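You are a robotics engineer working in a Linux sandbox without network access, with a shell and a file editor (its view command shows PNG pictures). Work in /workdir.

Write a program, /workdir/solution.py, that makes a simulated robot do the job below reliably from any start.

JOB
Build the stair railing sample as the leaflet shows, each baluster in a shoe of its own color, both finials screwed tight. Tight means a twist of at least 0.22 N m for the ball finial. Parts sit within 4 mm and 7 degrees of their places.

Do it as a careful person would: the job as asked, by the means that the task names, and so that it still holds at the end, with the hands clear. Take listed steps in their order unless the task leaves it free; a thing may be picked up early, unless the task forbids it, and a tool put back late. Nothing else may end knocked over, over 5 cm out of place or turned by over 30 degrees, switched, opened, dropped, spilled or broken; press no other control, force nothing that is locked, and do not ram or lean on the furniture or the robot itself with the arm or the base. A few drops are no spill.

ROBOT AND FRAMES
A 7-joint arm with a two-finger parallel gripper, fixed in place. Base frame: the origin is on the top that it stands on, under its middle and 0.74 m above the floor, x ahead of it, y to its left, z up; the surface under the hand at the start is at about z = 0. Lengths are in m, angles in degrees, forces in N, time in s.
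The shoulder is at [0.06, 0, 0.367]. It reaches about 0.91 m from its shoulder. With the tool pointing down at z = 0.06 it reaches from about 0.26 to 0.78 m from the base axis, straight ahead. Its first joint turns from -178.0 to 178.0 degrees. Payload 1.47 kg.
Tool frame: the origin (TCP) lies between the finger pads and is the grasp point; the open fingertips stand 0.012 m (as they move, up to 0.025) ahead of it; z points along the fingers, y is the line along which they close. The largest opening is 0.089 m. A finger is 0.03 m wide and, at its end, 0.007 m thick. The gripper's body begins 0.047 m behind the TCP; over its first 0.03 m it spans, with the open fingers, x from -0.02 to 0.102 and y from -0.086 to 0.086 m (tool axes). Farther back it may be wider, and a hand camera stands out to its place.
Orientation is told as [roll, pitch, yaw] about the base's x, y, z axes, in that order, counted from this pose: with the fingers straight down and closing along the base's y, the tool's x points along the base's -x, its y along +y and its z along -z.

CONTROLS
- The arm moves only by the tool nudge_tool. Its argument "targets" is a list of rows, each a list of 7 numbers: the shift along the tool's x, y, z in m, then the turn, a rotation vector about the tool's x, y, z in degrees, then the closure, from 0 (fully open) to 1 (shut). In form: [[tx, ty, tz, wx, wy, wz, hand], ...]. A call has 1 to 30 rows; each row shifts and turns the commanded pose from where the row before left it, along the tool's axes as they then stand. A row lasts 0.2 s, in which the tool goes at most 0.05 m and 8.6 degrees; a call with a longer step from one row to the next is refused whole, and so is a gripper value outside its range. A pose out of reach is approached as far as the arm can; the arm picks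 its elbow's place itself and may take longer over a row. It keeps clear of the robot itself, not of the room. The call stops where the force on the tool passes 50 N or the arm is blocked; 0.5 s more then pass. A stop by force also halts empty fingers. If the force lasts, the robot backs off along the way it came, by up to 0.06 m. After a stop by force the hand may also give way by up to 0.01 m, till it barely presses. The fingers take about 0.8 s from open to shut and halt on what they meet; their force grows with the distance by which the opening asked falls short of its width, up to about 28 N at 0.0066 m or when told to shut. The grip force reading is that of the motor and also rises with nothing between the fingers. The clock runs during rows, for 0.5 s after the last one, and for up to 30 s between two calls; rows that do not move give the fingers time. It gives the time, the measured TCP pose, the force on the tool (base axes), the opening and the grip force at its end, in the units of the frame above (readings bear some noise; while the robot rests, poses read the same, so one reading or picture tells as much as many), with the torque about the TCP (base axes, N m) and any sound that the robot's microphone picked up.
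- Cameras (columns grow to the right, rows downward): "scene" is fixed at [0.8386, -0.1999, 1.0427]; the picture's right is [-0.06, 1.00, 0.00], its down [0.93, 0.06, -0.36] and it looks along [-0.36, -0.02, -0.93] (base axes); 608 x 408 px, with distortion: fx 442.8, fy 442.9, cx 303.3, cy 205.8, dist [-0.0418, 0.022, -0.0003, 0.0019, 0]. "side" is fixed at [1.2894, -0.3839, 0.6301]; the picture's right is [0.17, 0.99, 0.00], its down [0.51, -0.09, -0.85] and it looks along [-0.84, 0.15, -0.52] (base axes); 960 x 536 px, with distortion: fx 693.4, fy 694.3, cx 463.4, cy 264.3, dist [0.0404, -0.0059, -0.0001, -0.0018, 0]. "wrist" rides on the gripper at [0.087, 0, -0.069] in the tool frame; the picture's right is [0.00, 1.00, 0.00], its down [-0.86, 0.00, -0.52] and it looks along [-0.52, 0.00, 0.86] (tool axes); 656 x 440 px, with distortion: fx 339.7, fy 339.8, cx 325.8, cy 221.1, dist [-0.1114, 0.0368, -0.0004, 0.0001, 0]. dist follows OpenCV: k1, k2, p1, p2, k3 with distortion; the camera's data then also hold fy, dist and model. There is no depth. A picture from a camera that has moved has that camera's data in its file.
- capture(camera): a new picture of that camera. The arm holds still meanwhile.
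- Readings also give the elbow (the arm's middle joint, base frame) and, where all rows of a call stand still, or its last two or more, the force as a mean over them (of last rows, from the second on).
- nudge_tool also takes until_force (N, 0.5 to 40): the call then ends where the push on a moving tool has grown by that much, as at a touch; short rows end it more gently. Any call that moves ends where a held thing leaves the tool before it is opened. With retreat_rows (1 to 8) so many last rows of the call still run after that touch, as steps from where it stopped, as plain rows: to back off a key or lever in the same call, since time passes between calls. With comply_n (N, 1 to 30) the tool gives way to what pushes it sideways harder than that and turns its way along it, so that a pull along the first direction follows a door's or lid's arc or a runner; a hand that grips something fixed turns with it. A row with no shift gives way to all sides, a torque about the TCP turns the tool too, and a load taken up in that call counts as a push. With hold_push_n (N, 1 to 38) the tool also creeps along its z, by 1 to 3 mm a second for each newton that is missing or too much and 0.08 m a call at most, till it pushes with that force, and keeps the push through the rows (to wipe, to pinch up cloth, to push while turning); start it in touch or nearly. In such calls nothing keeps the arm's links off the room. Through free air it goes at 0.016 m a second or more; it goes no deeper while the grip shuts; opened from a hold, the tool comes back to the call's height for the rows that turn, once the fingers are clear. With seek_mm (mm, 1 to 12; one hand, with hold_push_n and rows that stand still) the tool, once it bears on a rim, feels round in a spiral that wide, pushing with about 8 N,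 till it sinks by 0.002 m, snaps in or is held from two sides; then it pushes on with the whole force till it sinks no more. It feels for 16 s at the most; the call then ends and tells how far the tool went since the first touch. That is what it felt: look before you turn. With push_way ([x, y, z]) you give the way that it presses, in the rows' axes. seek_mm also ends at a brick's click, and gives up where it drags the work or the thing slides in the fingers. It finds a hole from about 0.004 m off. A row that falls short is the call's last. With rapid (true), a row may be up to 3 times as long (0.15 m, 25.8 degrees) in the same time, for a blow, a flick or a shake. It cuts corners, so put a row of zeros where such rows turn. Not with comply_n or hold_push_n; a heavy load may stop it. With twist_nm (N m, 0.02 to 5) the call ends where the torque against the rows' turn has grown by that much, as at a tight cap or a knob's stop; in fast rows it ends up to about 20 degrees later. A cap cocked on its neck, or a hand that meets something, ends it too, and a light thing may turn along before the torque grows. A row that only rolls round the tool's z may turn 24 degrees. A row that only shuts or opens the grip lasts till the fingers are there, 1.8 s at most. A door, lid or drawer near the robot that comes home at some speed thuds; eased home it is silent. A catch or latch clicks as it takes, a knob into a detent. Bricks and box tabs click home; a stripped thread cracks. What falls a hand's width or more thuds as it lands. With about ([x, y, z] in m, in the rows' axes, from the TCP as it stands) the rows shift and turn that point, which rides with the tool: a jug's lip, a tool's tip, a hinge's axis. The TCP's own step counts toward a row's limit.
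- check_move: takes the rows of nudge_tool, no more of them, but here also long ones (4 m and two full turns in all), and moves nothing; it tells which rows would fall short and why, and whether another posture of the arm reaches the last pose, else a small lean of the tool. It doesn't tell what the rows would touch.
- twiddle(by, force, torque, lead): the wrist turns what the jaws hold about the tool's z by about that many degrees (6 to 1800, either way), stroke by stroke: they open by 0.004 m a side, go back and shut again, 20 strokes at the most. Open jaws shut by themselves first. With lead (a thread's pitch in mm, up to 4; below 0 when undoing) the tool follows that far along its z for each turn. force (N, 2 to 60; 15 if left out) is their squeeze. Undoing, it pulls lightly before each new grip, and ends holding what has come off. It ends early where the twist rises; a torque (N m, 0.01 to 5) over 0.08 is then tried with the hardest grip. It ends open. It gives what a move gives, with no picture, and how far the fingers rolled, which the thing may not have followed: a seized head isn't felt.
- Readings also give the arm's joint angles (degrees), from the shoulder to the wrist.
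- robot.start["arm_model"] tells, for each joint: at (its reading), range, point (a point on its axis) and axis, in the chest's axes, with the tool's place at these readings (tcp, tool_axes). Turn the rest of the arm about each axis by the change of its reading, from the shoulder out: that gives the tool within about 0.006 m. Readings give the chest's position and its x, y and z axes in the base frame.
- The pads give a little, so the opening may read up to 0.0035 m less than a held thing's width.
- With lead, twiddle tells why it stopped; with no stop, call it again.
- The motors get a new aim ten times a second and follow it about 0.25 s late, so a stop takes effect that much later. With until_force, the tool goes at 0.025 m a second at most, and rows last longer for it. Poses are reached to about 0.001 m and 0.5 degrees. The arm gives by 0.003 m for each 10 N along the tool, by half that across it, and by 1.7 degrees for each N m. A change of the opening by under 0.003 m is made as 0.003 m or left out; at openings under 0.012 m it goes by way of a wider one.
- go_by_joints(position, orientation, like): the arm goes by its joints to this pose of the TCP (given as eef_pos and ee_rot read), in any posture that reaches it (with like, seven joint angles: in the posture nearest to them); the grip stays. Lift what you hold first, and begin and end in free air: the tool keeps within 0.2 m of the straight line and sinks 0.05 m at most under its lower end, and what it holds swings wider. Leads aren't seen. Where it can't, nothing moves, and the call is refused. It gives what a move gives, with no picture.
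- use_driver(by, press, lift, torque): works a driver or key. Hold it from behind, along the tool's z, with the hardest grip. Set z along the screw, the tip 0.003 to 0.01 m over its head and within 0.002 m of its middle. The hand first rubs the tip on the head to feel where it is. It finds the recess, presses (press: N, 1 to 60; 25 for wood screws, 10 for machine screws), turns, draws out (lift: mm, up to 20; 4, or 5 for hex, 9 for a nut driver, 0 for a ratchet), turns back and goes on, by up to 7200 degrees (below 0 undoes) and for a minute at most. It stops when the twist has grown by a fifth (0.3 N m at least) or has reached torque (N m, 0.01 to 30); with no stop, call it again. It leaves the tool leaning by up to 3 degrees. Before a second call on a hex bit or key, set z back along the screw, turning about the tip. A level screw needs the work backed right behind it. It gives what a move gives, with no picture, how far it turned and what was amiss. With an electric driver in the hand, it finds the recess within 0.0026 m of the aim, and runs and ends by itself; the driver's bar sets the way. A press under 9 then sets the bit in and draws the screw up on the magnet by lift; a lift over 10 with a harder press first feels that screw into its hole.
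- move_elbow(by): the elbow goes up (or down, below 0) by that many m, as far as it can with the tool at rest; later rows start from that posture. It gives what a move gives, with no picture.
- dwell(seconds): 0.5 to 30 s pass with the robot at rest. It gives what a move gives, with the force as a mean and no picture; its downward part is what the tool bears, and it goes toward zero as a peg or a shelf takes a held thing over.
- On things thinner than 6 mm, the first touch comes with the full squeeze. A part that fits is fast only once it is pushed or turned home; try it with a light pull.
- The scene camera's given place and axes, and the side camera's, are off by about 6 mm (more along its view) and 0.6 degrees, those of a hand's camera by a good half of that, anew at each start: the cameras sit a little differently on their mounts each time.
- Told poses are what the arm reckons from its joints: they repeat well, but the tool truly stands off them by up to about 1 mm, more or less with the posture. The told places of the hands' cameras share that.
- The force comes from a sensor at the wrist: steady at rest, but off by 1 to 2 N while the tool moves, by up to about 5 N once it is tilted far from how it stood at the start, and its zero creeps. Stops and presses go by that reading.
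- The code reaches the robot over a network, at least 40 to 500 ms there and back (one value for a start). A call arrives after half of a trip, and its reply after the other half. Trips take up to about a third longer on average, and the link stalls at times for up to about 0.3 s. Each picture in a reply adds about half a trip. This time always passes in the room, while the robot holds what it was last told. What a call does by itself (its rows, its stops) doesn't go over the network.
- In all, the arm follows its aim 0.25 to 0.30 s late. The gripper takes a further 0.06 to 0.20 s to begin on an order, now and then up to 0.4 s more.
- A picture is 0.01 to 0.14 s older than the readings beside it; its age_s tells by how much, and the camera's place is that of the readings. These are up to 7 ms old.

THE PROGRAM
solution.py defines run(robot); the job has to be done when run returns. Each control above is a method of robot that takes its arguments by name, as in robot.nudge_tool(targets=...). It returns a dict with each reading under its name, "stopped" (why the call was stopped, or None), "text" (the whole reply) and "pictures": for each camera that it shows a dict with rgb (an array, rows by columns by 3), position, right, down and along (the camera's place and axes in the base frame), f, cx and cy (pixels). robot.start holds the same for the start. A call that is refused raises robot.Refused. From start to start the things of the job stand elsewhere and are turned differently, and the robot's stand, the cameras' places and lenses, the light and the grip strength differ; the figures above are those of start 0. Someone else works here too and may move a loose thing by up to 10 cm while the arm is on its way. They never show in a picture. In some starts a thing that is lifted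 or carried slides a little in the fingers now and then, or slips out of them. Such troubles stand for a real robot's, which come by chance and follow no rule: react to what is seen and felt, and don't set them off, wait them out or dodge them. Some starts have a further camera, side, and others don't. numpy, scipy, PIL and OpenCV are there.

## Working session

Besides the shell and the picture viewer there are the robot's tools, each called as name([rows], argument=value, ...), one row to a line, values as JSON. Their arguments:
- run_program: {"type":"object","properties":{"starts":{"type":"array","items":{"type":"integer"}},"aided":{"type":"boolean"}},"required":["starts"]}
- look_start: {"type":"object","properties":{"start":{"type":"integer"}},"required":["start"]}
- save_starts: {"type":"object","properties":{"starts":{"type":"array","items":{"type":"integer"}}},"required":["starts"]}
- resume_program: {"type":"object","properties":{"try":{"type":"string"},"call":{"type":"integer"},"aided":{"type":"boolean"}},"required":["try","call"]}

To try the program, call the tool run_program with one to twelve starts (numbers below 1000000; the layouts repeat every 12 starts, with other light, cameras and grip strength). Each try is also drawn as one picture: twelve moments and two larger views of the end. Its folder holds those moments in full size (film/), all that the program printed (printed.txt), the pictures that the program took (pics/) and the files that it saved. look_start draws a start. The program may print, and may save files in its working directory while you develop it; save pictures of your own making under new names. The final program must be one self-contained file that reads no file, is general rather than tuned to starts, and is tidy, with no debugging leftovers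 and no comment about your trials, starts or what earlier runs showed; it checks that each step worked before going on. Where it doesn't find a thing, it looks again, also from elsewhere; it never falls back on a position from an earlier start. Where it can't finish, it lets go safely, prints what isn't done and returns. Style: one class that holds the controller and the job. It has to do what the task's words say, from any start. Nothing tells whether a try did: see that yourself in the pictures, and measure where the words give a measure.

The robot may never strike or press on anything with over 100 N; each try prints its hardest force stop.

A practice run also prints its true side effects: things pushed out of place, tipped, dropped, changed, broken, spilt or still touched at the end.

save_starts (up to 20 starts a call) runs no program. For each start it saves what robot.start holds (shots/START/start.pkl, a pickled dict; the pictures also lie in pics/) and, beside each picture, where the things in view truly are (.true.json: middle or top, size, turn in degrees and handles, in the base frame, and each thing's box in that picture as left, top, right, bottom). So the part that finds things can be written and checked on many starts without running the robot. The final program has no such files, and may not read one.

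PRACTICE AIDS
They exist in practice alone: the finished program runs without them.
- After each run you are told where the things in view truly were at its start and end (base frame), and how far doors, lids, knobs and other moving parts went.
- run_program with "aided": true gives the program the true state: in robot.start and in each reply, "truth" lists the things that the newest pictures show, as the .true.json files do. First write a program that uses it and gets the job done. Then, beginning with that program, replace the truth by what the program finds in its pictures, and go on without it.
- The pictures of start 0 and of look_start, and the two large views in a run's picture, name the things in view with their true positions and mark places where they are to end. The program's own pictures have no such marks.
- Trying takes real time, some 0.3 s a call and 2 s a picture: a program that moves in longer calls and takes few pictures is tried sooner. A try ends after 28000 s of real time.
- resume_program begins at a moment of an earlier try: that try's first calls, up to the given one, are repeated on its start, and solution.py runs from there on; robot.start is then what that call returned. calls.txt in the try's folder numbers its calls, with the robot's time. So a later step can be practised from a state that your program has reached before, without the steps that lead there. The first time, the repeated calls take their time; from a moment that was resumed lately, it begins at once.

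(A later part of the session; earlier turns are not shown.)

```bash
cd /workdir/dev; cat parts/50_vision.py
```

```text
# ---------------------------------------------------------------- what the things look like

def loft(rings, sides=4, x=0.0, y=0.0):
    """A surface through rings (half length, half width, height[, twist]) listed up the outside."""
    rings = np.array([(*ring, 0)[:4] for ring in rings], float)
    angle = (np.arange(sides + 1) + 0.5) * 2 * np.pi / sides
    corners = np.c_[np.cos(angle), np.sin(angle)] * (np.sqrt(2) if sides == 4 else 1)
    return carry(shift(x, y, rings[:, 2]) @ turn(2, rings[:, 3]),
                 np.dstack([corners * rings[:, None, :2], np.zeros((len(rings), sides + 1))]))


def even(*rings):
    """Rings as long as they are wide, from (half width, height) in mm."""
    return [(half / 1000, half / 1000, z / 1000, *wind) for half, z, *wind in rings]


def rounded(half_x, half_y, z, radius, angles):
    return [(half_x - radius * (1 - np.cos(a)), half_y - radius * (1 - np.cos(a)), z + radius * np.sin(a))
            for a in np.radians(angles)]


def sampled(colored, plain, spacing):
    """Edge points with the normals of both faces, points of the colored faces, and all triangles.

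    The spacing (mm, for each axis) is wider along a long thing, so that its ends count as much as its sides.
    """
    edges, triangles = [], []
    for mesh in colored + plain:
        a, b, c, d = mesh[:-1, :-1], mesh[:-1, 1:], mesh[1:, 1:], mesh[1:, :-1]
        normals = unit(np.cross(c - a, d - b))
        triangles.append(np.concatenate([np.stack(t, 2).reshape(-1, 3, 3) for t in ((a, b, c), (a, c, d))]))
        for crease in ((a[1:], b[1:], normals[:-1], normals[1:]), (a, d, np.roll(normals, 1, 1), normals)):
            for start, end, one, other in np.stack(crease, 2).reshape(-1, 4, 3):
                count = int(np.ceil(norm(1000 * (end - start) / spacing) - 0.3)) if one @ other < 0.9995 else 0
                edges += [(start + (end - start) * (k + 1) / (count + 1), one, other) for k in range(count)]
    rng = np.random.default_rng(0)
    skin = np.concatenate(triangles[:len(colored)])
    areas = np.cross(skin[:, 1] - skin[:, 0], skin[:, 2] - skin[:, 0])
    picks = rng.choice(len(skin), 160, p=norm(areas, axis=1) / norm(areas, axis=1).sum())
    faces = np.einsum("nk,nkd->nd", rng.dirichlet([2, 2, 2], len(picks)), skin[picks])
    return SimpleNamespace(edges=rng.permutation(np.array(edges)), faces=np.stack([faces, unit(areas[picks])], 1),
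                           triangles=np.concatenate(triangles))


def build_shapes():
    arc = np.linspace(0, 90, 5)
    slab = [(0.175, 0.055, 0.004)] + rounded(0.175, 0.055, 0.025, 0.005, arc) + [(0.17, 0.02, TREAD_TOP)]
    pockets = [loft(even((27, 30), (15.5, 30), (15.5, 27), (6.6, 27), (6.6, 10)), x=x) for x in POCKETS]
    posts = [loft(rings, sides, x) for x in (-POST_X, POST_X) for rings, sides in (
        (even((20, 65), (20, 155), (19, 156), (0, 156)), 4), (even((4, 156), (4, 194)), 16))]
    shoe = even((6.6, 0), (15, 0), (15, 12.5), (10.5, 20), (8.5, 20), (6.6, 18), (6.6, 0), (15, 0))
    twisted = even((0, -78, -180), (6, -78, -180), *[(6, z, 4.5 * z) for z in np.arange(-40, 41, 2.5)],
                   (6, 78, 180), (0, 78, 180))
    half = [(11.5, 4.5), (6.5, 12.5), (8.2, 15), (8.2, 19), (6, 22), (6, 78), (0, 78)]
    knuckle = even(*[(w, -z) for w, z in half[::-1]], *half)
    rail = ([(0.165, 0, 0)] + rounded(0.17, 0.024, 0.005, 0.005, arc - 90)
            + rounded(0.17, 0.024, 0.023, 0.005, arc) + [(0.165, 0.006, RAIL_HEIGHT)])
    bores = [loft(even((7, 28), (4.6, 28), (4.6, 0), (7, 0)), 12, x) for x in (-POST_X, POST_X)]
    ball = [(18 * np.cos(a), 29 + 18 * np.sin(a)) for a in np.radians(np.linspace(-54, 90, 13))]
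    finial = even((0, 0), (17, 0), (17, 10.5), *ball)
    battens = [loft([(0.1, 0.007, 0), (0.1, 0.007, 0.011), (0.1, 0, 0.011)], y=y) for y in (-0.055, 0.055)]
    ties = [loft([(0.006, 0.048, 0), (0.006, 0.048, 0.004), (0, 0.048, 0.004)], x=x) for x in (-0.05, 0.05)]
    board = carry(shift(0, -0.029, 0.1325) @ turn(0, 63),
                  loft([(0.21, 0.1485, -0.003), (0.21, 0.1485, 0), (0.19, 0.13, 0)]))
    top = loft([(*TABLE_HALF, -0.002), (*TABLE_HALF, 0), (*(TABLE_HALF - 0.1), 0)])
    return {"tread": sampled([loft(slab)], pockets + posts, 5), "shoe": sampled([loft(shoe)], [], 2.5),
            "twisted": sampled([loft(twisted)], [], (1.6, 1.6, 4)),
            "knuckle": sampled([loft(knuckle)], [], (1.6, 1.6, 4)),
            "rail": sampled([loft(rail)], bores, (14, 2, 3)), "finial": sampled([loft(finial, 24)], [], 5),
            "rest": sampled(battens + ties, [], (7, 4, 4)), "leaflet": sampled([board], [], 15),
            "table": sampled([top], [], 20)}


SHAPES = build_shapes()

# How each thing can lie on a flat top, the degrees through which its heading ranges, and how unusual that is.
RESTING = {
    "leaflet": [(shift(), 70, 0)], "tread": [(shift(), 180, 0)], "rest": [(shift(), 180, 0)],
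    "rail": [(shift(), 180, 0)],
    "shoe": [(shift(), 90, 0), (shift(z=SHOE_HEIGHT) @ turn(0, 180), 90, 0.15),
             (shift(0, 0.008, 0.015) @ turn(0, 90), 360, 0.15)],
    "twisted": [(shift(z=0.018) @ turn(0, 90), 180, 0), (shift(z=0.0085) @ turn(0, 90), 180, 0.1)],
    "knuckle": [(shift(z=0.018) @ turn(0, 90), 180, 0), (shift(z=0.0115) @ turn(0, 90), 180, 0.1)],
    "finial": [(shift(0, 0.024, 0.017) @ turn(0, 88), 360, 0), (shift(), 1, 0.05)],
}


# ---------------------------------------------------------------- pictures

def tints(rgb, cast=None):
    """Log red/green, log green/blue and log brightness, counted from the grey of the table."""
    light = np.log(cv2.GaussianBlur(rgb.astype(np.float32), (0, 0), 0.7) + 6)
    tint = np.dstack([light[..., 0] - light[..., 1], light[..., 1] - light[..., 2], light.mean(2)])
    pixels = cv2.blur(tint, (9, 9))[::4, ::4].reshape(-1, 3)
    pixels = pixels[pixels[:, 2] > np.median(pixels[:, 2]) - 0.45]
    warmth = pixels[:, 0] + pixels[:, 1]
    grey = np.median(pixels[warmth < np.percentile(warmth, 20)], 0)
    if cast is not None:
        grey[:2] = cast
    return tint - grey, grey[:2]


def ramp(value, low, high):
    return np.clip((value - low) / (high - low), 0, 1)


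def color_map(view, name):
    """How much each pixel looks like this thing, from 0 to 1."""
    color = name.split()[0] if name.split()[0] in COLORS + ("table", "leaflet") else "wood"
    if color not in view.colors:
        view.colors[color] = color_share(view.tint, color)
    return view.colors[color]


def color_share(tint, color):
    red, yellow, light = np.moveaxis(tint, 2, 0)
    strength, hue = np.hypot(red, yellow), np.degrees(np.arctan2(yellow, red))
    vivid = ramp(strength, 0.2, 0.32)
    if color == "black":
        return ramp(light, -0.45, -0.9) * ramp(strength, 0.3, 0.2)
    if color == "silver":
        ground = cv2.morphologyEx(cv2.blur(light, (5, 5)), cv2.MORPH_OPEN, np.ones((45, 45)))
        return ramp(strength, 0.22, 0.12) * ramp(light, -0.8, -0.5) * (0.45 + 0.55 * ramp(light - ground, 0.08, 0.25))
    if color == "gold":
        return vivid * ramp(hue, 60, 68)
    if color == "copper":
        return vivid * ramp(hue, 49, 43)
    if color == "table":
        return ramp(red + yellow, 0.15, 0.07) * ramp(np.abs(light), 0.6, 0.4)
    if color == "leaflet":
        print_marks = ramp(np.abs(light - cv2.blur(light, (5, 5))), 0.025, 0.06)
        return np.maximum(ramp(cv2.blur(print_marks, (11, 11)), 0.05, 0.3) * ramp(light, -0.3, 0), ramp(light, 0.2, 0.5))
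    return ramp(strength, 0.16, 0.28) * ramp(hue, 42, 47) * ramp(hue, 68, 62)


def whole_picture(rgb):
    return np.pad(np.ones(np.subtract(rgb.shape[:2], 2), np.uint8), 1)


def make_view(picture, blockers, mount=np.eye(4), cast=None):
    """A picture with its camera, its edge maps, and a mask without the robot (spheres in the base frame)."""
    rgb = cv2.GaussianBlur(picture["rgb"].astype(np.float32), (0, 0), 0.6)
    dx, dy = (cv2.Sobel(rgb, cv2.CV_32F, *order, scale=1 / 8) for order in ((1, 0), (0, 1)))
    xx, xy, yy = (dx * dx).mean(2), (dx * dy).mean(2), (dy * dy).mean(2)
    view = SimpleNamespace(
        rgb=rgb, grain=cv2.GaussianBlur(np.dstack([xx - yy, 2 * xy]) / (xx + yy + 12)[..., None], (0, 0), 0.8),
        camera=pose(np.array([picture[axis] for axis in ("right", "down", "along")]).T, picture["position"]) @ mount,
        focal=np.array([picture["f"], picture.get("fy", picture["f"])]), colors={},
        centre=np.array([picture["cx"], picture["cy"]]), dist=picture.get("dist", [0] * 5), open=whole_picture(rgb))
    view.tint, view.cast = tints(picture["rgb"], cast)
    for *middle, radius in blockers:
        depth = (middle - view.camera[:3, 3]) @ view.camera[:3, 2]
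        if depth > radius + 0.01:
            ball = project(view, middle + radius * unit(grid(*[[-1, -0.4, 0.4, 1]] * 3)))
            cv2.fillConvexPoly(view.open, cv2.convexHull(np.int32(ball)), 0)
    view.open = cv2.erode(view.open, np.ones((7, 7), np.uint8))
    return view


def project(view, points, camera=None):
    camera = view.camera if camera is None else camera
    local = (points - camera[:3, 3]) @ camera[:3, :3]
    depth = np.maximum(local[..., 2], 1e-4)
    x, y = np.clip(local[..., 0] / depth, -1.6, 1.6), np.clip(local[..., 1] / depth, -1.6, 1.6)
    k1, k2, p1, p2, k3 = view.dist
    r2 = x * x + y * y
    stretch = 1 + r2 * (k1 + r2 * (k2 + r2 * k3)) + 2 * (p1 * y + p2 * x)
    return np.stack([x * stretch + p2 * r2, y * stretch + p1 * r2], -1) * view.focal + view.centre


def read(image, pixels):
    return image[np.clip(pixels[..., 1] + 0.5, 0, image.shape[0] - 1).astype(int),
                 np.clip(pixels[..., 0] + 0.5, 0, image.shape[1] - 1).astype(int)]


def hidden(eyes, points, solids):
    """Whether a solid stands between eye and point."""
    points, eyes = np.broadcast_arrays(points, eyes)
    starts, ways = np.float32(points.reshape(-1, 3).T), np.float32((eyes - points).reshape(-1, 3).T)
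    blocked = np.zeros(starts.shape[1], bool)
    for frame, half, radius in zip(np.float32(solids[0]), np.float32(solids[1]), np.float32(solids[2])):
        pace = 1 / (frame[:3, :3].T @ ways + 1e-9)
        middle, spread = frame[:3, :3].T @ (frame[:3, 3:] - starts) * pace, (half + 0.8 * radius)[:, None] * abs(pace)
        enter, leave = (middle - spread).max(0), (middle + spread).min(0)
        blocked |= (enter < leave) & (leave > 0.015) & (enter < 1)
    return blocked.reshape(points.shape[:-1])


def self_hidden(shape, eye, points):
    """Whether a thing's own surface hides points of it, all in its frame."""
    corner, one, other = shape.triangles[:, 0], *np.moveaxis(shape.triangles[:, 1:] - shape.triangles[:, :1], 1, 0)
    rays, start = unit(points - eye), eye - corner
    scale = rays @ np.cross(other, one).T
    scale[np.abs(scale) < 1e-14] = 1e-14
    u, v = rays @ np.cross(other, start).T / scale, rays @ np.cross(start, one).T / scale
    reach = (other * np.cross(start, one)).sum(1) / scale
    short = (reach > 0) & (reach < norm(points - eye, axis=1)[:, None] - 0.004)
    return ((u > 0) & (v > 0) & (u + v < 1) & short).any(1)


def outline(edges, eyes):
    """For each eye: which edges show, which of them are silhouettes, and the way across each."""
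    point, one, other = edges[:, 0], edges[:, 1], edges[:, 2]
    sight = unit(eyes[..., None, :] - point)
    front, behind = dot(sight, one) > 0, dot(sight, other) > 0
    sharp, outward = dot(one, other) < 0.9, one + other
    across = np.cross(np.where(sharp[:, None], np.cross(one, other), np.cross(sight, outward)), sight)
    across = unit(across) * np.where(dot(across, outward) < 0, -1, 1)[..., None]
    return (front != behind) | (sharp & front), front != behind, across


def thinned(shape, count):
    """The shape with so few samples that about this many edge points show at once."""
    showing = outline(shape.edges, np.array([0.11, 0.23, 0.4]))[0].mean()
    return SimpleNamespace(edges=shape.edges[:int(count / showing)], faces=shape.faces[:count])


def evidence(view, name, frames, shape, solids):
    """For each pose: sums and counts for edges that agree, color inside, color outside and edges in view."""
    color, eyes = color_map(view, name), carry(inv(frames), view.camera[None, :3, 3])[:, 0]
    shown, rim, across = outline(shape.edges, eyes)
    points, faces = carry(frames, shape.edges[:, 0]), carry(frames, shape.faces[:, 0])
    at, spots = project(view, points), project(view, faces)
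    normal = unit(project(view, carry(frames, shape.edges[:, 0] + 1e-4 * across)) - at)
    facing = dot(eyes[:, None] - shape.faces[:, 0], shape.faces[:, 1]) > 0
    seen, lit = shown * read(view.open, at), facing * read(view.open, spots)
    if solids is not None:
        seen = seen * ~hidden(view.camera[:3, 3], points, solids)
        lit = lit * ~hidden(view.camera[:3, 3], faces, solids)
    grain, (nx, ny) = read(view.grain, at), np.moveaxis(normal, -1, 0)
    aligned = grain[..., 0] * (nx * nx - ny * ny) + grain[..., 1] * 2 * nx * ny
    return np.array([((weights * values).sum(1), weights.sum(1)) for weights, values in (
        (seen, aligned), (lit, read(color, spots)), (seen * rim, read(color, at + 4 * normal)), (shown, seen))])


def agreement(views, name, frames, shapes, solids):
    """For each pose of a thing: how well it explains the pictures (about 1.5 if it does), and its share in view."""
    sums, share = np.zeros((4, 2, len(frames))), np.zeros(len(frames))
    for view, shape in zip(views, shapes):
        size, middles = np.array(view.open.shape[::-1]), frames[:, :3, 3]
        inside = np.flatnonzero((np.abs(project(view, middles) - size / 2) < size * (0.75 if len(frames) > 1 else 9)).all(1))
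        for part in np.array_split(inside, len(inside) // 500 + 1):
            found = evidence(view, name, frames[part], shape, solids)
            sums[..., part] += found / np.maximum(norm(middles[part] - view.camera[:3, 3], axis=1), 0.2) ** 2
            share[part] = np.maximum(share[part], found[3, 0] / (found[3, 1] + 1))
    edges, inner, outer, _ = sums[:, 0] / (sums[:, 1] + 5)
    return 1.5 * edges + inner - 0.7 * outer, share


def likeness(agreed, share):
    """An agreement counts in full only for a thing that is mostly in view."""
    return agreed * np.minimum(share / 0.7, 1)


def search(score, spots, lying, step, degrees):
    """The pose that scores best, from each way of lying at each spot, narrowed down in rounds."""
    places, lying = np.repeat(spots, len(lying), 0), np.tile(lying, (len(spots), 1, 1))
    scores = score(pose(None, places) @ lying, 30)
    rng = np.random.default_rng(0)
    for keep, reach in ((150, 0.5), (40, 0.35), (20, 0.2), (10, 0.1)):
        best = np.repeat(np.argsort(-scores)[:keep], 10)
        jitter = reach * rng.normal(size=(len(best), 3)) * (np.arange(len(best)) % 10 > 0)[:, None]
        places, lying = places[best] + jitter * [step, step, 0], turn(2, degrees * jitter[:, 2]) @ lying[best]
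        scores = score(pose(None, places) @ lying, 100)
    best = np.argmax(scores)
    return pose(None, places[best]) @ lying[best]


def find_table(views):
    """The table's frame, with y towards the wall: grey ends at its front and ends, and goes on at its back."""
    half_x, half_y = TABLE_HALF
    rim = np.array([(x, -half_y, 0, 0, -1, 0) for x in np.linspace(-0.55, 0.55, 12)]
                   + [(side * half_x, y, 0, side, 0, 0) for side in (-1, 1) for y in np.linspace(-0.3, 0.2, 6)])
    back = np.array([(x, half_y + 0.06, 0) for x in np.linspace(-0.55, 0.55, 12)])

    def score(frames, count):
        total = 0
        for view in views:
            grey = (color_map(view, "table") - 0.5) * view.open
            for width in (0.05,) if count < 50 else (0.008, 0.025, 0.06):
                inner, outer = (read(grey, project(view, carry(frames, rim[:, :3] + way * rim[:, 3:])))
                                for way in (-width, width))
                total = total + np.minimum(inner, -outer).sum(1) + 0.3 * (inner - outer).sum(1)
            total = total + 0.3 * read(grey, project(view, carry(frames, back))).sum(1)
        return total

    spots = np.c_[grid(*[np.arange(-0.7, 0.71, 0.05)] * 2), np.zeros(29 * 29)]
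    return search(score, spots, turn(2, np.arange(0, 360, 6)), 0.05, 6)


def edge_offsets(view, at, normal, reach):
    """How far along its normal each point lies from a strong edge nearby, and that edge's weight."""
    steps = np.arange(-reach - 1, reach + 1.01, 0.25)
    lines = np.float32([(at + side * normal[:, ::-1] * [-1, 1])[:, None] + steps[:, None] * normal[:, None]
                        for side in (-0.7, 0, 0.7)])
    profile = np.mean([cv2.remap(view.rgb, line[..., 0], line[..., 1], cv2.INTER_CUBIC) for line in lines], 0)
    slope, steps = norm(profile[:, 4:] - profile[:, :-4], axis=2), steps[3:-3]
    before, here, after = slope[:, :-2], slope[:, 1:-1], slope[:, 2:]
    peaks = np.where((here >= before) & (here >= after), here, 0)
    best = np.arange(len(at)), (np.sqrt(peaks) * np.exp(-0.5 * (steps / reach) ** 2)).argmax(1)
    bend = np.minimum(before[best] - 2 * here[best] + after[best], -1e-6)
    return steps[best[1]] + 0.25 * np.clip(0.5 * (before[best] - after[best]) / bend, -1, 1), ramp(peaks[best], 3, 15)


def fit(views, name, frame, about, slack, solids, mount_slack=np.zeros(6), reaches=(5, 3, 2, 1.5, 1.5)):
    """Lays a thing's edges on those in the pictures.

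    The thing may shift along and turn about the axes of `about` by some `slack`, and the camera
    on its mount by some `mount_slack`. Returns the thing's pose and the mount's correction.
    """
    shape, scale, values = SHAPES[kind_of(name)], np.r_[slack, mount_slack], np.zeros(12)

    def poses(values):
        return about @ twist(values[:6] * scale[:6]) @ inv(about) @ frame, twist(values[6:] * scale[6:])

    for reach in reaches:
        now, mount = poses(values)
        rows, offsets, weights = [np.eye(12)], [-values], [np.ones(12)]
        for view in views:
            camera = view.camera @ mount
            eye = carry(inv(now), camera[None, :3, 3])[0]
            shown, _, across = outline(shape.edges, eye)
            points, across = shape.edges[shown, 0], across[shown]
            at = project(view, carry(now, points), camera)
            normal = unit(project(view, carry(now, points + 1e-4 * across), camera) - at)
            good = (read(view.open, at + reach * normal) * read(view.open, at - reach * normal) > 0)
            good &= ~hidden(camera[:3, 3], carry(now, points), solids) & ~self_hidden(shape, eye, points)
            if not good.any():
                continue
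            points, at, normal = points[good], at[good], normal[good]
            moved = [poses(values + 1e-3 * change) for change in np.eye(12)]
            rows.append(np.stack([((project(view, carry(thing, points), view.camera @ seat) - at) * normal).sum(1)
                                  for thing, seat in moved], 1) * 1e3)
            offset, weight = edge_offsets(view, at, normal, reach)
            offsets.append(offset)
            weights.append(weight)
        rows, offsets, weights = np.vstack(rows), np.concatenate(offsets), np.concatenate(weights)
        change = np.zeros(12)
        for tolerance in reach * np.array([1, 0.6, 0.4, 0.3, 0.3]):
            trust = weights / (1 + ((offsets - rows @ change) / tolerance) ** 2)
            trust[:12] = 1
            change = np.linalg.solve(rows.T * trust @ rows, rows.T * trust @ offsets)
        values = values + change
    return poses(values)


# For each kind: the spacing of the search, the height of its colored middle, and that patch's radius.
SEARCH = {"leaflet": (0.02, 0.13, 0.1), "tread": (0.012, 0.03, 0.045),
          "rail": (0.012, 0.025, 0.02), "rest": (0.008, 0.01, 0.065), "twisted": (0.006, 0.018, 0.006),
          "knuckle": (0.006, 0.018, 0.008), "shoe": (0.005, 0.012, 0.012), "finial": (0.006, 0.018, 0.014)}
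# How far a fit may shift and turn a thing that lies on a top, is held, or is seen from close by.
ON_TOP = np.array([0.004, 0.004, 0, 0, 0, 0.06])
IN_HAND = np.array([0.002, 0.0005, 0.002, 0.005, 0.03, 0.005])
CLOSE_BY = np.array([0.003, 0.003, 0.001, 0.003, 0.003, 0.02])


def middle_of(name, frame):
    return pose(None, carry(frame, SOLIDS[kind_of(name)][:1, :3])[0])


def match(views, name, frame, solids):
    """The agreement and share in view of a thing in one pose, without the parts that it hides itself."""
    shape, shapes = SHAPES[kind_of(name)], []
    for view in views:
        eye = carry(inv(frame), view.camera[None, :3, 3])[0]
        edges = shape.edges[outline(shape.edges, eye)[0]]
        shapes.append(SimpleNamespace(edges=edges[~self_hidden(shape, eye, edges[:, 0])],
                                      faces=shape.faces[~self_hidden(shape, eye, shape.faces[:, 0])]))
    return np.ravel(agreement(views, name, frame[None], shapes, solids))


def uncovered(view, solids):
    """The view without the parts that these solids cover."""
    mask = view.open.copy()
    for frame, half, radius in zip(*solids):
        corners = carry(frame, grid(*[np.linspace(-1, 1, 4)] * 3) * (half + 0.8 * radius))
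        corners = corners[(corners - view.camera[:3, 3]) @ view.camera[:3, 2] > 0.03]
        if len(corners):
            cv2.fillConvexPoly(mask, cv2.convexHull(np.int32(project(view, corners))), 0)
    return SimpleNamespace(**{**vars(view), "open": mask})


def detect(views, name, spots, solids, restings):
    """Seeks a thing, lying in one of these ways, at the spots that show its color. Returns likeness and pose."""
    kind, masked = kind_of(name), [uncovered(view, solids) for view in views]
    step, height, radius = SEARCH[kind]
    patch = np.c_[radius * grid(*[np.linspace(-0.8, 0.8, 5)] * 2), np.full(25, height)]
    if len(spots) > 300:
        colored, seen = np.zeros((2, len(spots)))
        for view in masked:
            pixels = project(view, spots[:, None] + patch)
            shown = read(view.open, pixels)
            colored, seen = colored + (read(color_map(view, name), pixels) * shown).sum(1), seen + shown.sum(1)
        share = colored / (seen + 5)
        spots = spots[np.argsort(-share)[:min((share > 0.1).sum(), 1500 if kind == "shoe" else 500)]]
    else:
        masked = views
    shapes = {count: [thinned(SHAPES[kind], count)] * len(views) for count in (30, 100)}
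    degrees = min(np.degrees(1.3 * step / np.abs(shapes[30][0].faces[:, 0]).max()), 20)
    core = thing_spheres(kind, np.eye(4))

    def score(frames, count):
        if count == 30:
            return likeness(*agreement(masked, name, frames, shapes[count], None))
        overlapping = clearance(frames, core, solids, 0) < -0.005
        return likeness(*agreement(views, name, frames, shapes[count], solids)) - overlapping

    found = [(0, None)]
    for resting, span, doubt in restings if len(spots) else ():
        frame = search(score, spots, turn(2, np.arange(-span / 2, span / 2, degrees)) @ resting, step, degrees)
        frame = fit(views, name, frame, middle_of(name, frame), ON_TOP * step / 0.006, solids)[0]
        found.append((likeness(*match(views, name, frame, solids)) - doubt, frame))
    return max(found, key=lambda one: one[0])


def detect_held(view, name, frame, tool, solids):
    """Where a held thing shows, which was last at this frame but may have slid or swung between the fingers."""
    views = [SimpleNamespace(**{**vars(view), "open": whole_picture(view.rgb)})]
    plane, shapes = tool @ turn(0, -90), {count: [thinned(SHAPES[kind_of(name)], count)] for count in (30, 100)}
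    spots = np.c_[grid(*[np.arange(-0.015, 0.0151, 0.0015)] * 2), np.zeros(21 * 21)]

    def score(moves, count):
        size = norm(moves[:, :3, 3], axis=1) + 0.03 * np.abs(moves[:, 0, 1])
        return agreement(views, name, plane @ moves @ inv(plane) @ frame, shapes[count], solids)[0] - 8 * size

    slid = plane @ search(score, spots, turn(2, np.arange(-30, 31, 3)), 0.0015, 3) @ inv(plane) @ frame
    frame, slid = (fit(views, name, start, tool, IN_HAND, solids)[0] for start in (frame, slid))
    return slid if match(views, name, slid, solids)[0] > match(views, name, frame, solids)[0] + 0.15 else frame
```

```bash
cd /workdir/dev; cat parts/60_control.py parts/65_find.py
```

```text
# ---------------------------------------------------------------- the controller and the job

SURE, SEEN, LIKELY = 1.2, 0.7, 0.45    # likenesses: beyond doubt, enough from close by, worth a closer look
EASY = 14                              # the cost up to which a grip is used as it is
TIGHT = 0.33                           # N m, well above the twist that the job asks for
STILL = np.zeros(6)
# For each kind: from how far above its place it is lowered by feel, and how far above it counts as seated.
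SEATS = {"shoe": (0.006, 0.0013), "twisted": (0.041, 0.004), "knuckle": (0.041, 0.004), "rail": (0.043, 0.0025),
         "finial": (0.015, 0.0093)}
# For each kind: the ways in which it may be set down on the table, the best first.
STAGES = {kind: [RESTING[kind][way][0] for way in ways] for kind, ways in (
    ("shoe", (0, 2)), ("twisted", (1,)), ("knuckle", (1,)), ("rail", (0,)), ("finial", (1, 0)))}


class RailingBuilder:
    """Keeps track of the things, drives the arm among them, and builds the railing step by step.

    A step that does not work raises RuntimeError; the job then gets clear, looks again and repeats it.
    """

    def __init__(self, robot):
        self.robot = robot
        self.rng = np.random.default_rng(0)
        self.things = {"stand": np.eye(4)}
        self.placed, self.rest_stops = [], []
        self.held, self.hold, self.sighted = None, None, None
        self.views, self.cells, self.unseen = [], None, None
        self.closure = 0.0
        self.mount, self.mount_doubt, self.cast = np.eye(4), 0.005, None
        self.note(robot.start)
        self.view = self.wrist_view(robot.start["pictures"]["wrist"])
        self.eye = inv(self.tool) @ self.view.camera

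    # ------------------------------------------------------------ moving

    def note(self, reply):
        """Takes in the readings of a reply. Returns why the call was stopped, if it was."""
        self.opening, self.joints = reply["opening"], np.radians(reply["joint angles"])
        self.tool = pose(Rotation.from_euler("xyz", reply["ee_rot"], degrees=True).as_matrix() @ DOWN[:3, :3],
                         reply["eef_pos"])
        return reply["stopped"]

    def nudge(self, rows, **options):
        return self.note(self.robot.nudge_tool(
            targets=[[*map(float, row), float(self.closure)] for row in rows], **options))

    def glide(self, *targets, pace=0.02, **options):
        """Straight moves of the tool through these poses. Returns why the arm stopped, if it did."""
        rows, here = [], self.tool
        for target in targets:
            distance, angle = gap(here, target)
            count = int(max(distance / pace, angle / (250 * pace))) + 1
            frames = [blend(here, target, k / count) for k in range(count + 1)]
            rows += [untwist(inv(a) @ b) * [1, 1, 1, *[180 / np.pi] * 3] for a, b in zip(frames, frames[1:])]
            here = target
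        rows += [] if options else [STILL]
        for start in range(0, len(rows), 30):
            stopped = self.nudge(rows[start:start + 30], **options)
            if stopped:
                return stopped
        return None

    def settle(self, target):
        """Brings the tool to a pose nearby, as exactly as the arm can."""
        for share in (1, 0.7, 0.6):
            distance, angle = gap(self.tool, target)
            if (distance > 0.0005 or angle > 0.3) and self.glide(blend(self.tool, target, share), pace=0.015):
                raise RuntimeError("the arm was stopped")
        if gap(self.tool, target)[0] > 0.003:
            raise RuntimeError("the arm fell short")

    def press(self, force, rows, **options):
        """Lets the tool creep downwards till it pushes with this force."""
        self.nudge([STILL] * rows, hold_push_n=force, push_way=(-self.tool[2, :3]).tolist(), **options)

    def slipped(self):
        return self.held and self.opening < WIDTH[kind_of(self.held)] - 0.007

    def set_opening(self, opening):
        closure = float(np.clip(1 - opening / FULL_OPENING, 0, 1))
        if abs(closure - self.closure) > 0.005:
            self.closure = closure
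            self.nudge([STILL])

    def others(self, *names):
        return {name: frame for name, frame in self.things.items() if name not in names}

    def load(self):
        """The spheres of the hand and of what it holds."""
        hand = hand_spheres(self.opening)
        return np.vstack([hand, thing_spheres(kind_of(self.held), self.hold)]) if self.held else hand

    def go(self, goal):
        """Goes to a posture by a clear way, and keeps what it holds over the table where it can."""
        load, solids, table = self.load(), solids_of(self.things), inv(self.things["table"])

        def room(joints, over_table):
            tools, links = forward(joints)
            least = np.minimum(clearance(tools, load, solids), arm_clearance(links, self.things, load))
            least = np.minimum(least, 0.45 * (tools[:, 2, :3] @ load[:, :3].T + tools[:, 2, 3:] - load[:, 3]).min(1))
            inside = (TABLE_HALF - np.abs((table @ tools)[:, :2, 3])).min(1)
            return np.minimum(least, inside) if over_table else least

        for over_table in (True, False) if self.held else (False,):
            stops = route(self.joints, goal, lambda joints: room(joints, over_table), self.rng)
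            if stops:
                break
        else:
            raise RuntimeError("there is no clear way")
        for start, end in zip([self.joints] + stops, stops):
            if self.swing(start, end):
                raise RuntimeError("the arm was stopped on its way")
        self.nudge([STILL])

    def swing(self, start, end):
        """A straight joint move, in halves where it is too curved for one call. Returns why it stopped."""
        tool, middle = forward(end)[0], (start + end) / 2
        if near_chord(start, end):
            angles = Rotation.from_matrix(tool[:3, :3] @ DOWN[:3, :3].T).as_euler("xyz", degrees=True)
            try:
                return self.note(self.robot.go_by_joints(
                    position=tool[:3, 3].tolist(), orientation=angles.tolist(), like=np.degrees(end).tolist()))
            except self.robot.Refused:
                if np.abs(end - start).max() < 0.25:
                    return self.glide(forward(middle)[0], tool)
        return self.swing(start, middle) or self.swing(middle, end)

    # ------------------------------------------------------------ seeing

    def hand_outline(self, margin):
        hand = hand_spheres(self.opening)
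        return np.c_[carry(self.tool, hand[:, :3]), hand[:, 3] + margin]

    def wrist_view(self, picture):
        return make_view(picture, self.hand_outline(self.mount_doubt), self.mount, self.cast)

    def room_view(self, picture):
        links = forward(self.joints)[1]
        arm = [(*carry(links[int(link)], np.array([middle]))[0], radius) for link, *middle, radius in ARM]
        return make_view(picture, np.vstack([self.hand_outline(0.01), arm, thing_spheres("stand", np.eye(4))]))

    def capture(self):
        self.view = self.wrist_view(self.robot.capture(camera="wrist")["pictures"]["wrist"])
        return self.view

    def screens(self, *names):
        """The solids that may hide these things."""
        things = self.others("table", *names)
        if self.held in names:
            side = shift(0, WIDTH[kind_of(self.held)] / 2, fingertip(self.opening))
            things.update({"left finger": self.tool @ side, "right finger": self.tool @ turn(2, 180) @ side})
        elif self.held:
            things[self.held] = self.tool @ self.hold
        return solids_of(things)

    def in_sight(self, cameras, points, solids):
        """Which points each of these places of the hand camera would show."""
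        frame = cv2.erode(self.view.open, np.ones((41, 41), np.uint8))
        sight = points - cameras[:, None, :3, 3]
        pixels = project(self.view, carry(inv(cameras), points), np.eye(4))
        return ((read(frame, pixels) > 0) & (dot(sight, sight) < 0.56 ** 2) & (unit(sight)[..., 2] < -0.55)
                & ~hidden(cameras[:, None, :3, 3], points, solids))

    def look(self, points, weights, distance, names=(), unlike=()):
        """Takes a picture from a place nearby that shows the most of these points, unlike earlier views."""
        count = 500
        targets = points[self.rng.choice(len(points), count, p=weights / weights.sum())]
        if np.ptp(points, axis=0).max() < distance:
            targets[:] = np.average(points, 0, weights)
        azimuth, roll = self.rng.uniform(0, 360, (2, count))
        cameras = (pose(None, targets) @ turn(2, azimuth) @ turn(1, 180 - self.rng.uniform(0, 50, count))
                   @ turn(2, roll) @ turn(0, -6) @ shift(z=-distance * self.rng.uniform(0.9, 1.3, count)))
        tools = cameras @ inv(self.eye)
        free = clearance(tools, self.load(), solids_of(self.things)) > 0.025
        cameras, tools = cameras[free], tools[free]
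        shown = self.in_sight(cameras, points, self.screens(*names)) @ weights
        cost = 12 * (1 - shown / shown.max(initial=1e-9))
        for view in unlike:
            cost += 2 * np.maximum(np.einsum("nij,ij->n", cameras[:, :3, :3], view.camera[:3, :3]) - 1, 0)
        for batch in np.array_split(np.argsort(cost), 4):
            index, joints, strain = ways(tools[batch, None], self.things, self.load(), 100)
            if len(index):
                self.go(joints[np.argmin(cost[batch[index]] + strain + 1.5 * travel(joints, self.joints))])
                return self.capture()
        raise RuntimeError("there is no place to look from")

    def look_at(self, name, frame, unlike=()):
        points = carry(frame, SHAPES[kind_of(name)].faces[:40, 0])
        return self.look(points, np.ones(40), max(0.2, 1.1 * norm(np.ptp(points, axis=0))), [name], unlike)

    def refit(self, name, frame, slack):
        """Fits a thing to the latest picture. Returns its agreement, its share in view and its pose."""
        solids = self.screens(name)
        frame = fit([self.view], name, frame, middle_of(name, frame), slack, solids, reaches=(7, 4, 3, 2, 1.5, 1.5))[0]
        return *match([self.view], name, frame, solids), frame

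    def set_frame(self, name, frame):
        """Notes where a thing is; the parts that are built in follow the tread."""
        self.things[name] = frame
        if "tread" in self.things:
            self.things.update({part: self.things["tread"] @ PLACES[part] for part in self.placed})

    # ------------------------------------------------------------ finding

    def spots(self, step, margin, *names):
        """Places on the table, this far from its edges, where nothing else is known to be."""
        cells = grid(*[np.arange(margin - half, half - margin, step) for half in TABLE_HALF])
        spots = carry(self.things["table"], np.c_[cells, np.zeros(len(cells))]) * [1, 1, 0]
        for box in zip(*solids_of(self.others("table", "rest", *names))):
            spots = spots[box_distance(spots + 0.012 * EZ, *box) > 0.006]
        return spots

    def search_anew(self, centre, spread):
        """Drops the pictures taken so far, and expects what is sought within about this spread of a place."""
        cells = self.spots(0.03, 0.03, "tread", *self.placed) + 0.015 * EZ
        if "tread" in self.things:
            cells[(np.abs(carry(inv(self.things["tread"]), cells)) < SOLIDS["tread"][0, 3:6] + EZ).all(1), 2] = 0.04
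        self.views, self.cells = [], cells[norm(cells[:, :2] - SHOULDER[:2], axis=1) < 0.92]
        self.unseen = 1 / (1 + (norm(self.cells[:, :2] - centre[:2], axis=1) / spread) ** 4)

    def scan(self):
        """Adds a picture of the part of the table that has been seen the least."""
        self.views.append(self.look(self.cells, self.unseen, 0.38))
        self.unseen[self.in_sight(self.view.camera[None], self.cells, self.screens())[0]] *= 0.03

    def guess(self, name, views, spots, ways):
        """The likeness and pose of a thing at the best of these spots, lying in one of its commonest ways."""
        kind, solids, found = kind_of(name), self.screens(name), (0, None)
        if name in BARS and "rest" in self.things:
            across = carry(self.things["rest"], grid(np.arange(-0.09, 0.091, 0.006), [-0.008, 0, 0.008], [0]))
            across = across[norm(across[:, None] - spots[::5], axis=2).min(1, initial=1) < 0.02]
            found = detect(views, name, across, solids, [(turn(2, heading(self.things["rest"])) @ RESTING[kind][0][0], 20, 0)])
        if found[0] < SURE:
            facing = turn(2, heading(self.things["table"]))
            restings = [(facing @ frame, span, doubt) for frame, span, doubt in RESTING[kind][:ways]]
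            found = max(found, detect(views, name, spots, solids, restings), key=lambda one: one[0])
        return found

    def find(self, name, ways=1):
        """Seeks a thing in the pictures so far, and looks again from nearer or elsewhere till it is sure."""
        step = SEARCH[kind_of(name)][0]
        spots = self.spots(step, 0.02, name)
        if ways > 1 and name in PLACES:
            top = grid(np.arange(-0.12, 0.121, step), np.arange(-0.05, 0.051, step), [TREAD_TOP])
            spots = np.vstack([spots, carry(self.things["tread"], top)])
        for attempt in range(10):
            if attempt or not self.views:
                self.scan()
            score, frame = self.guess(name, self.views[-12:], spots, ways + attempt // 2)
            self.trace("guess", name, score, frame if frame is None else frame[:3, 3])
            if LIKELY < score < SURE:
                near = norm(spots[:, :2] - frame[:2, 3], axis=1) < 4 * step
                self.views.append(self.look_at(name, frame))
                score, frame = self.guess(name, [self.view], spots[near], 3)
                self.trace("close", name, score, frame if frame is None else frame[:3, 3])
                spots = spots[~near] if score < LIKELY else spots
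            if score > SEEN:
                return self.set_frame(name, frame)
        raise RuntimeError(f"the {name} is not to be found")

    def lose(self, name, place):
        """Forgets a thing that is no longer where it was; the search for it will begin around a place."""
        self.things.pop(name, None)
        self.search_anew(place, 0.12)

    def calibrate(self):
        """Learns from views of the tread how the hand camera sits on its mount, and its color cast."""
        tread, views = self.things["tread"], []
        points = carry(tread, grid(np.linspace(-0.11, 0.11, 8), [-0.05, 0, 0.05], [TREAD_TOP + 0.002]))
        for _ in range(4):
            views.append(self.look(points, np.ones(len(points)), 0.24, unlike=views))
        self.views += views
        self.things["tread"], change = fit(self.views, "tread", tread, tread, ON_TOP, self.screens("tread"),
                                           [0.004] * 3 + [0.008] * 3, (10, 7, 5, 3, 2, 1.5, 1.5))
        self.mount, self.eye, self.mount_doubt = self.mount @ change, self.eye @ change, 0.002
        self.cast = np.median([view.cast for view in self.views], 0)
        for view in self.views:
            view.tint[..., :2] += view.cast - self.cast
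            view.camera, view.colors = view.camera @ change, {}
        self.trace("calibrated", untwist(self.mount), match(views, "tread", self.things["tread"], self.screens("tread"))[0])

    def survey(self):
        """Finds the table and all that is on it. Till the tread's posts are known, the hand stays above them."""
        scene = self.room_view(self.robot.start["pictures"]["scene"])
        table = find_table([scene]) @ shift(y=-0.035)
        self.things["table"] = shift(z=STUD_TOP) @ table
        self.search_anew(table[:3, 3], 2.0)
        self.views = [scene]
        self.find("leaflet")
        self.views = [self.view]
        for _ in range(3):
            self.scan()
        self.find("tread")
        self.things["table"] = table
        self.calibrate()
        for _ in range(2):
            self.scan()
        table = find_table(self.views + [scene])
        table = fit(self.views, "table", table, table, [0.02, 0.02, 0, 0, 0, 0.03], self.screens(),
                    reaches=(20, 12, 7, 4, 2, 2))[0]
        self.things["table"] = table @ shift(y=-0.012)
        self.find_missing(1)

    def find_missing(self, ways):
        """Finds the things whose places are not known, the plainest ones first."""
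        for name in ["tread", "rail", "gold bar", "copper bar", "rest", "black bar", "silver bar", *SHOES, *FINIALS]:
            if name not in self.things and name != self.held:
                self.find(name, ways)
```

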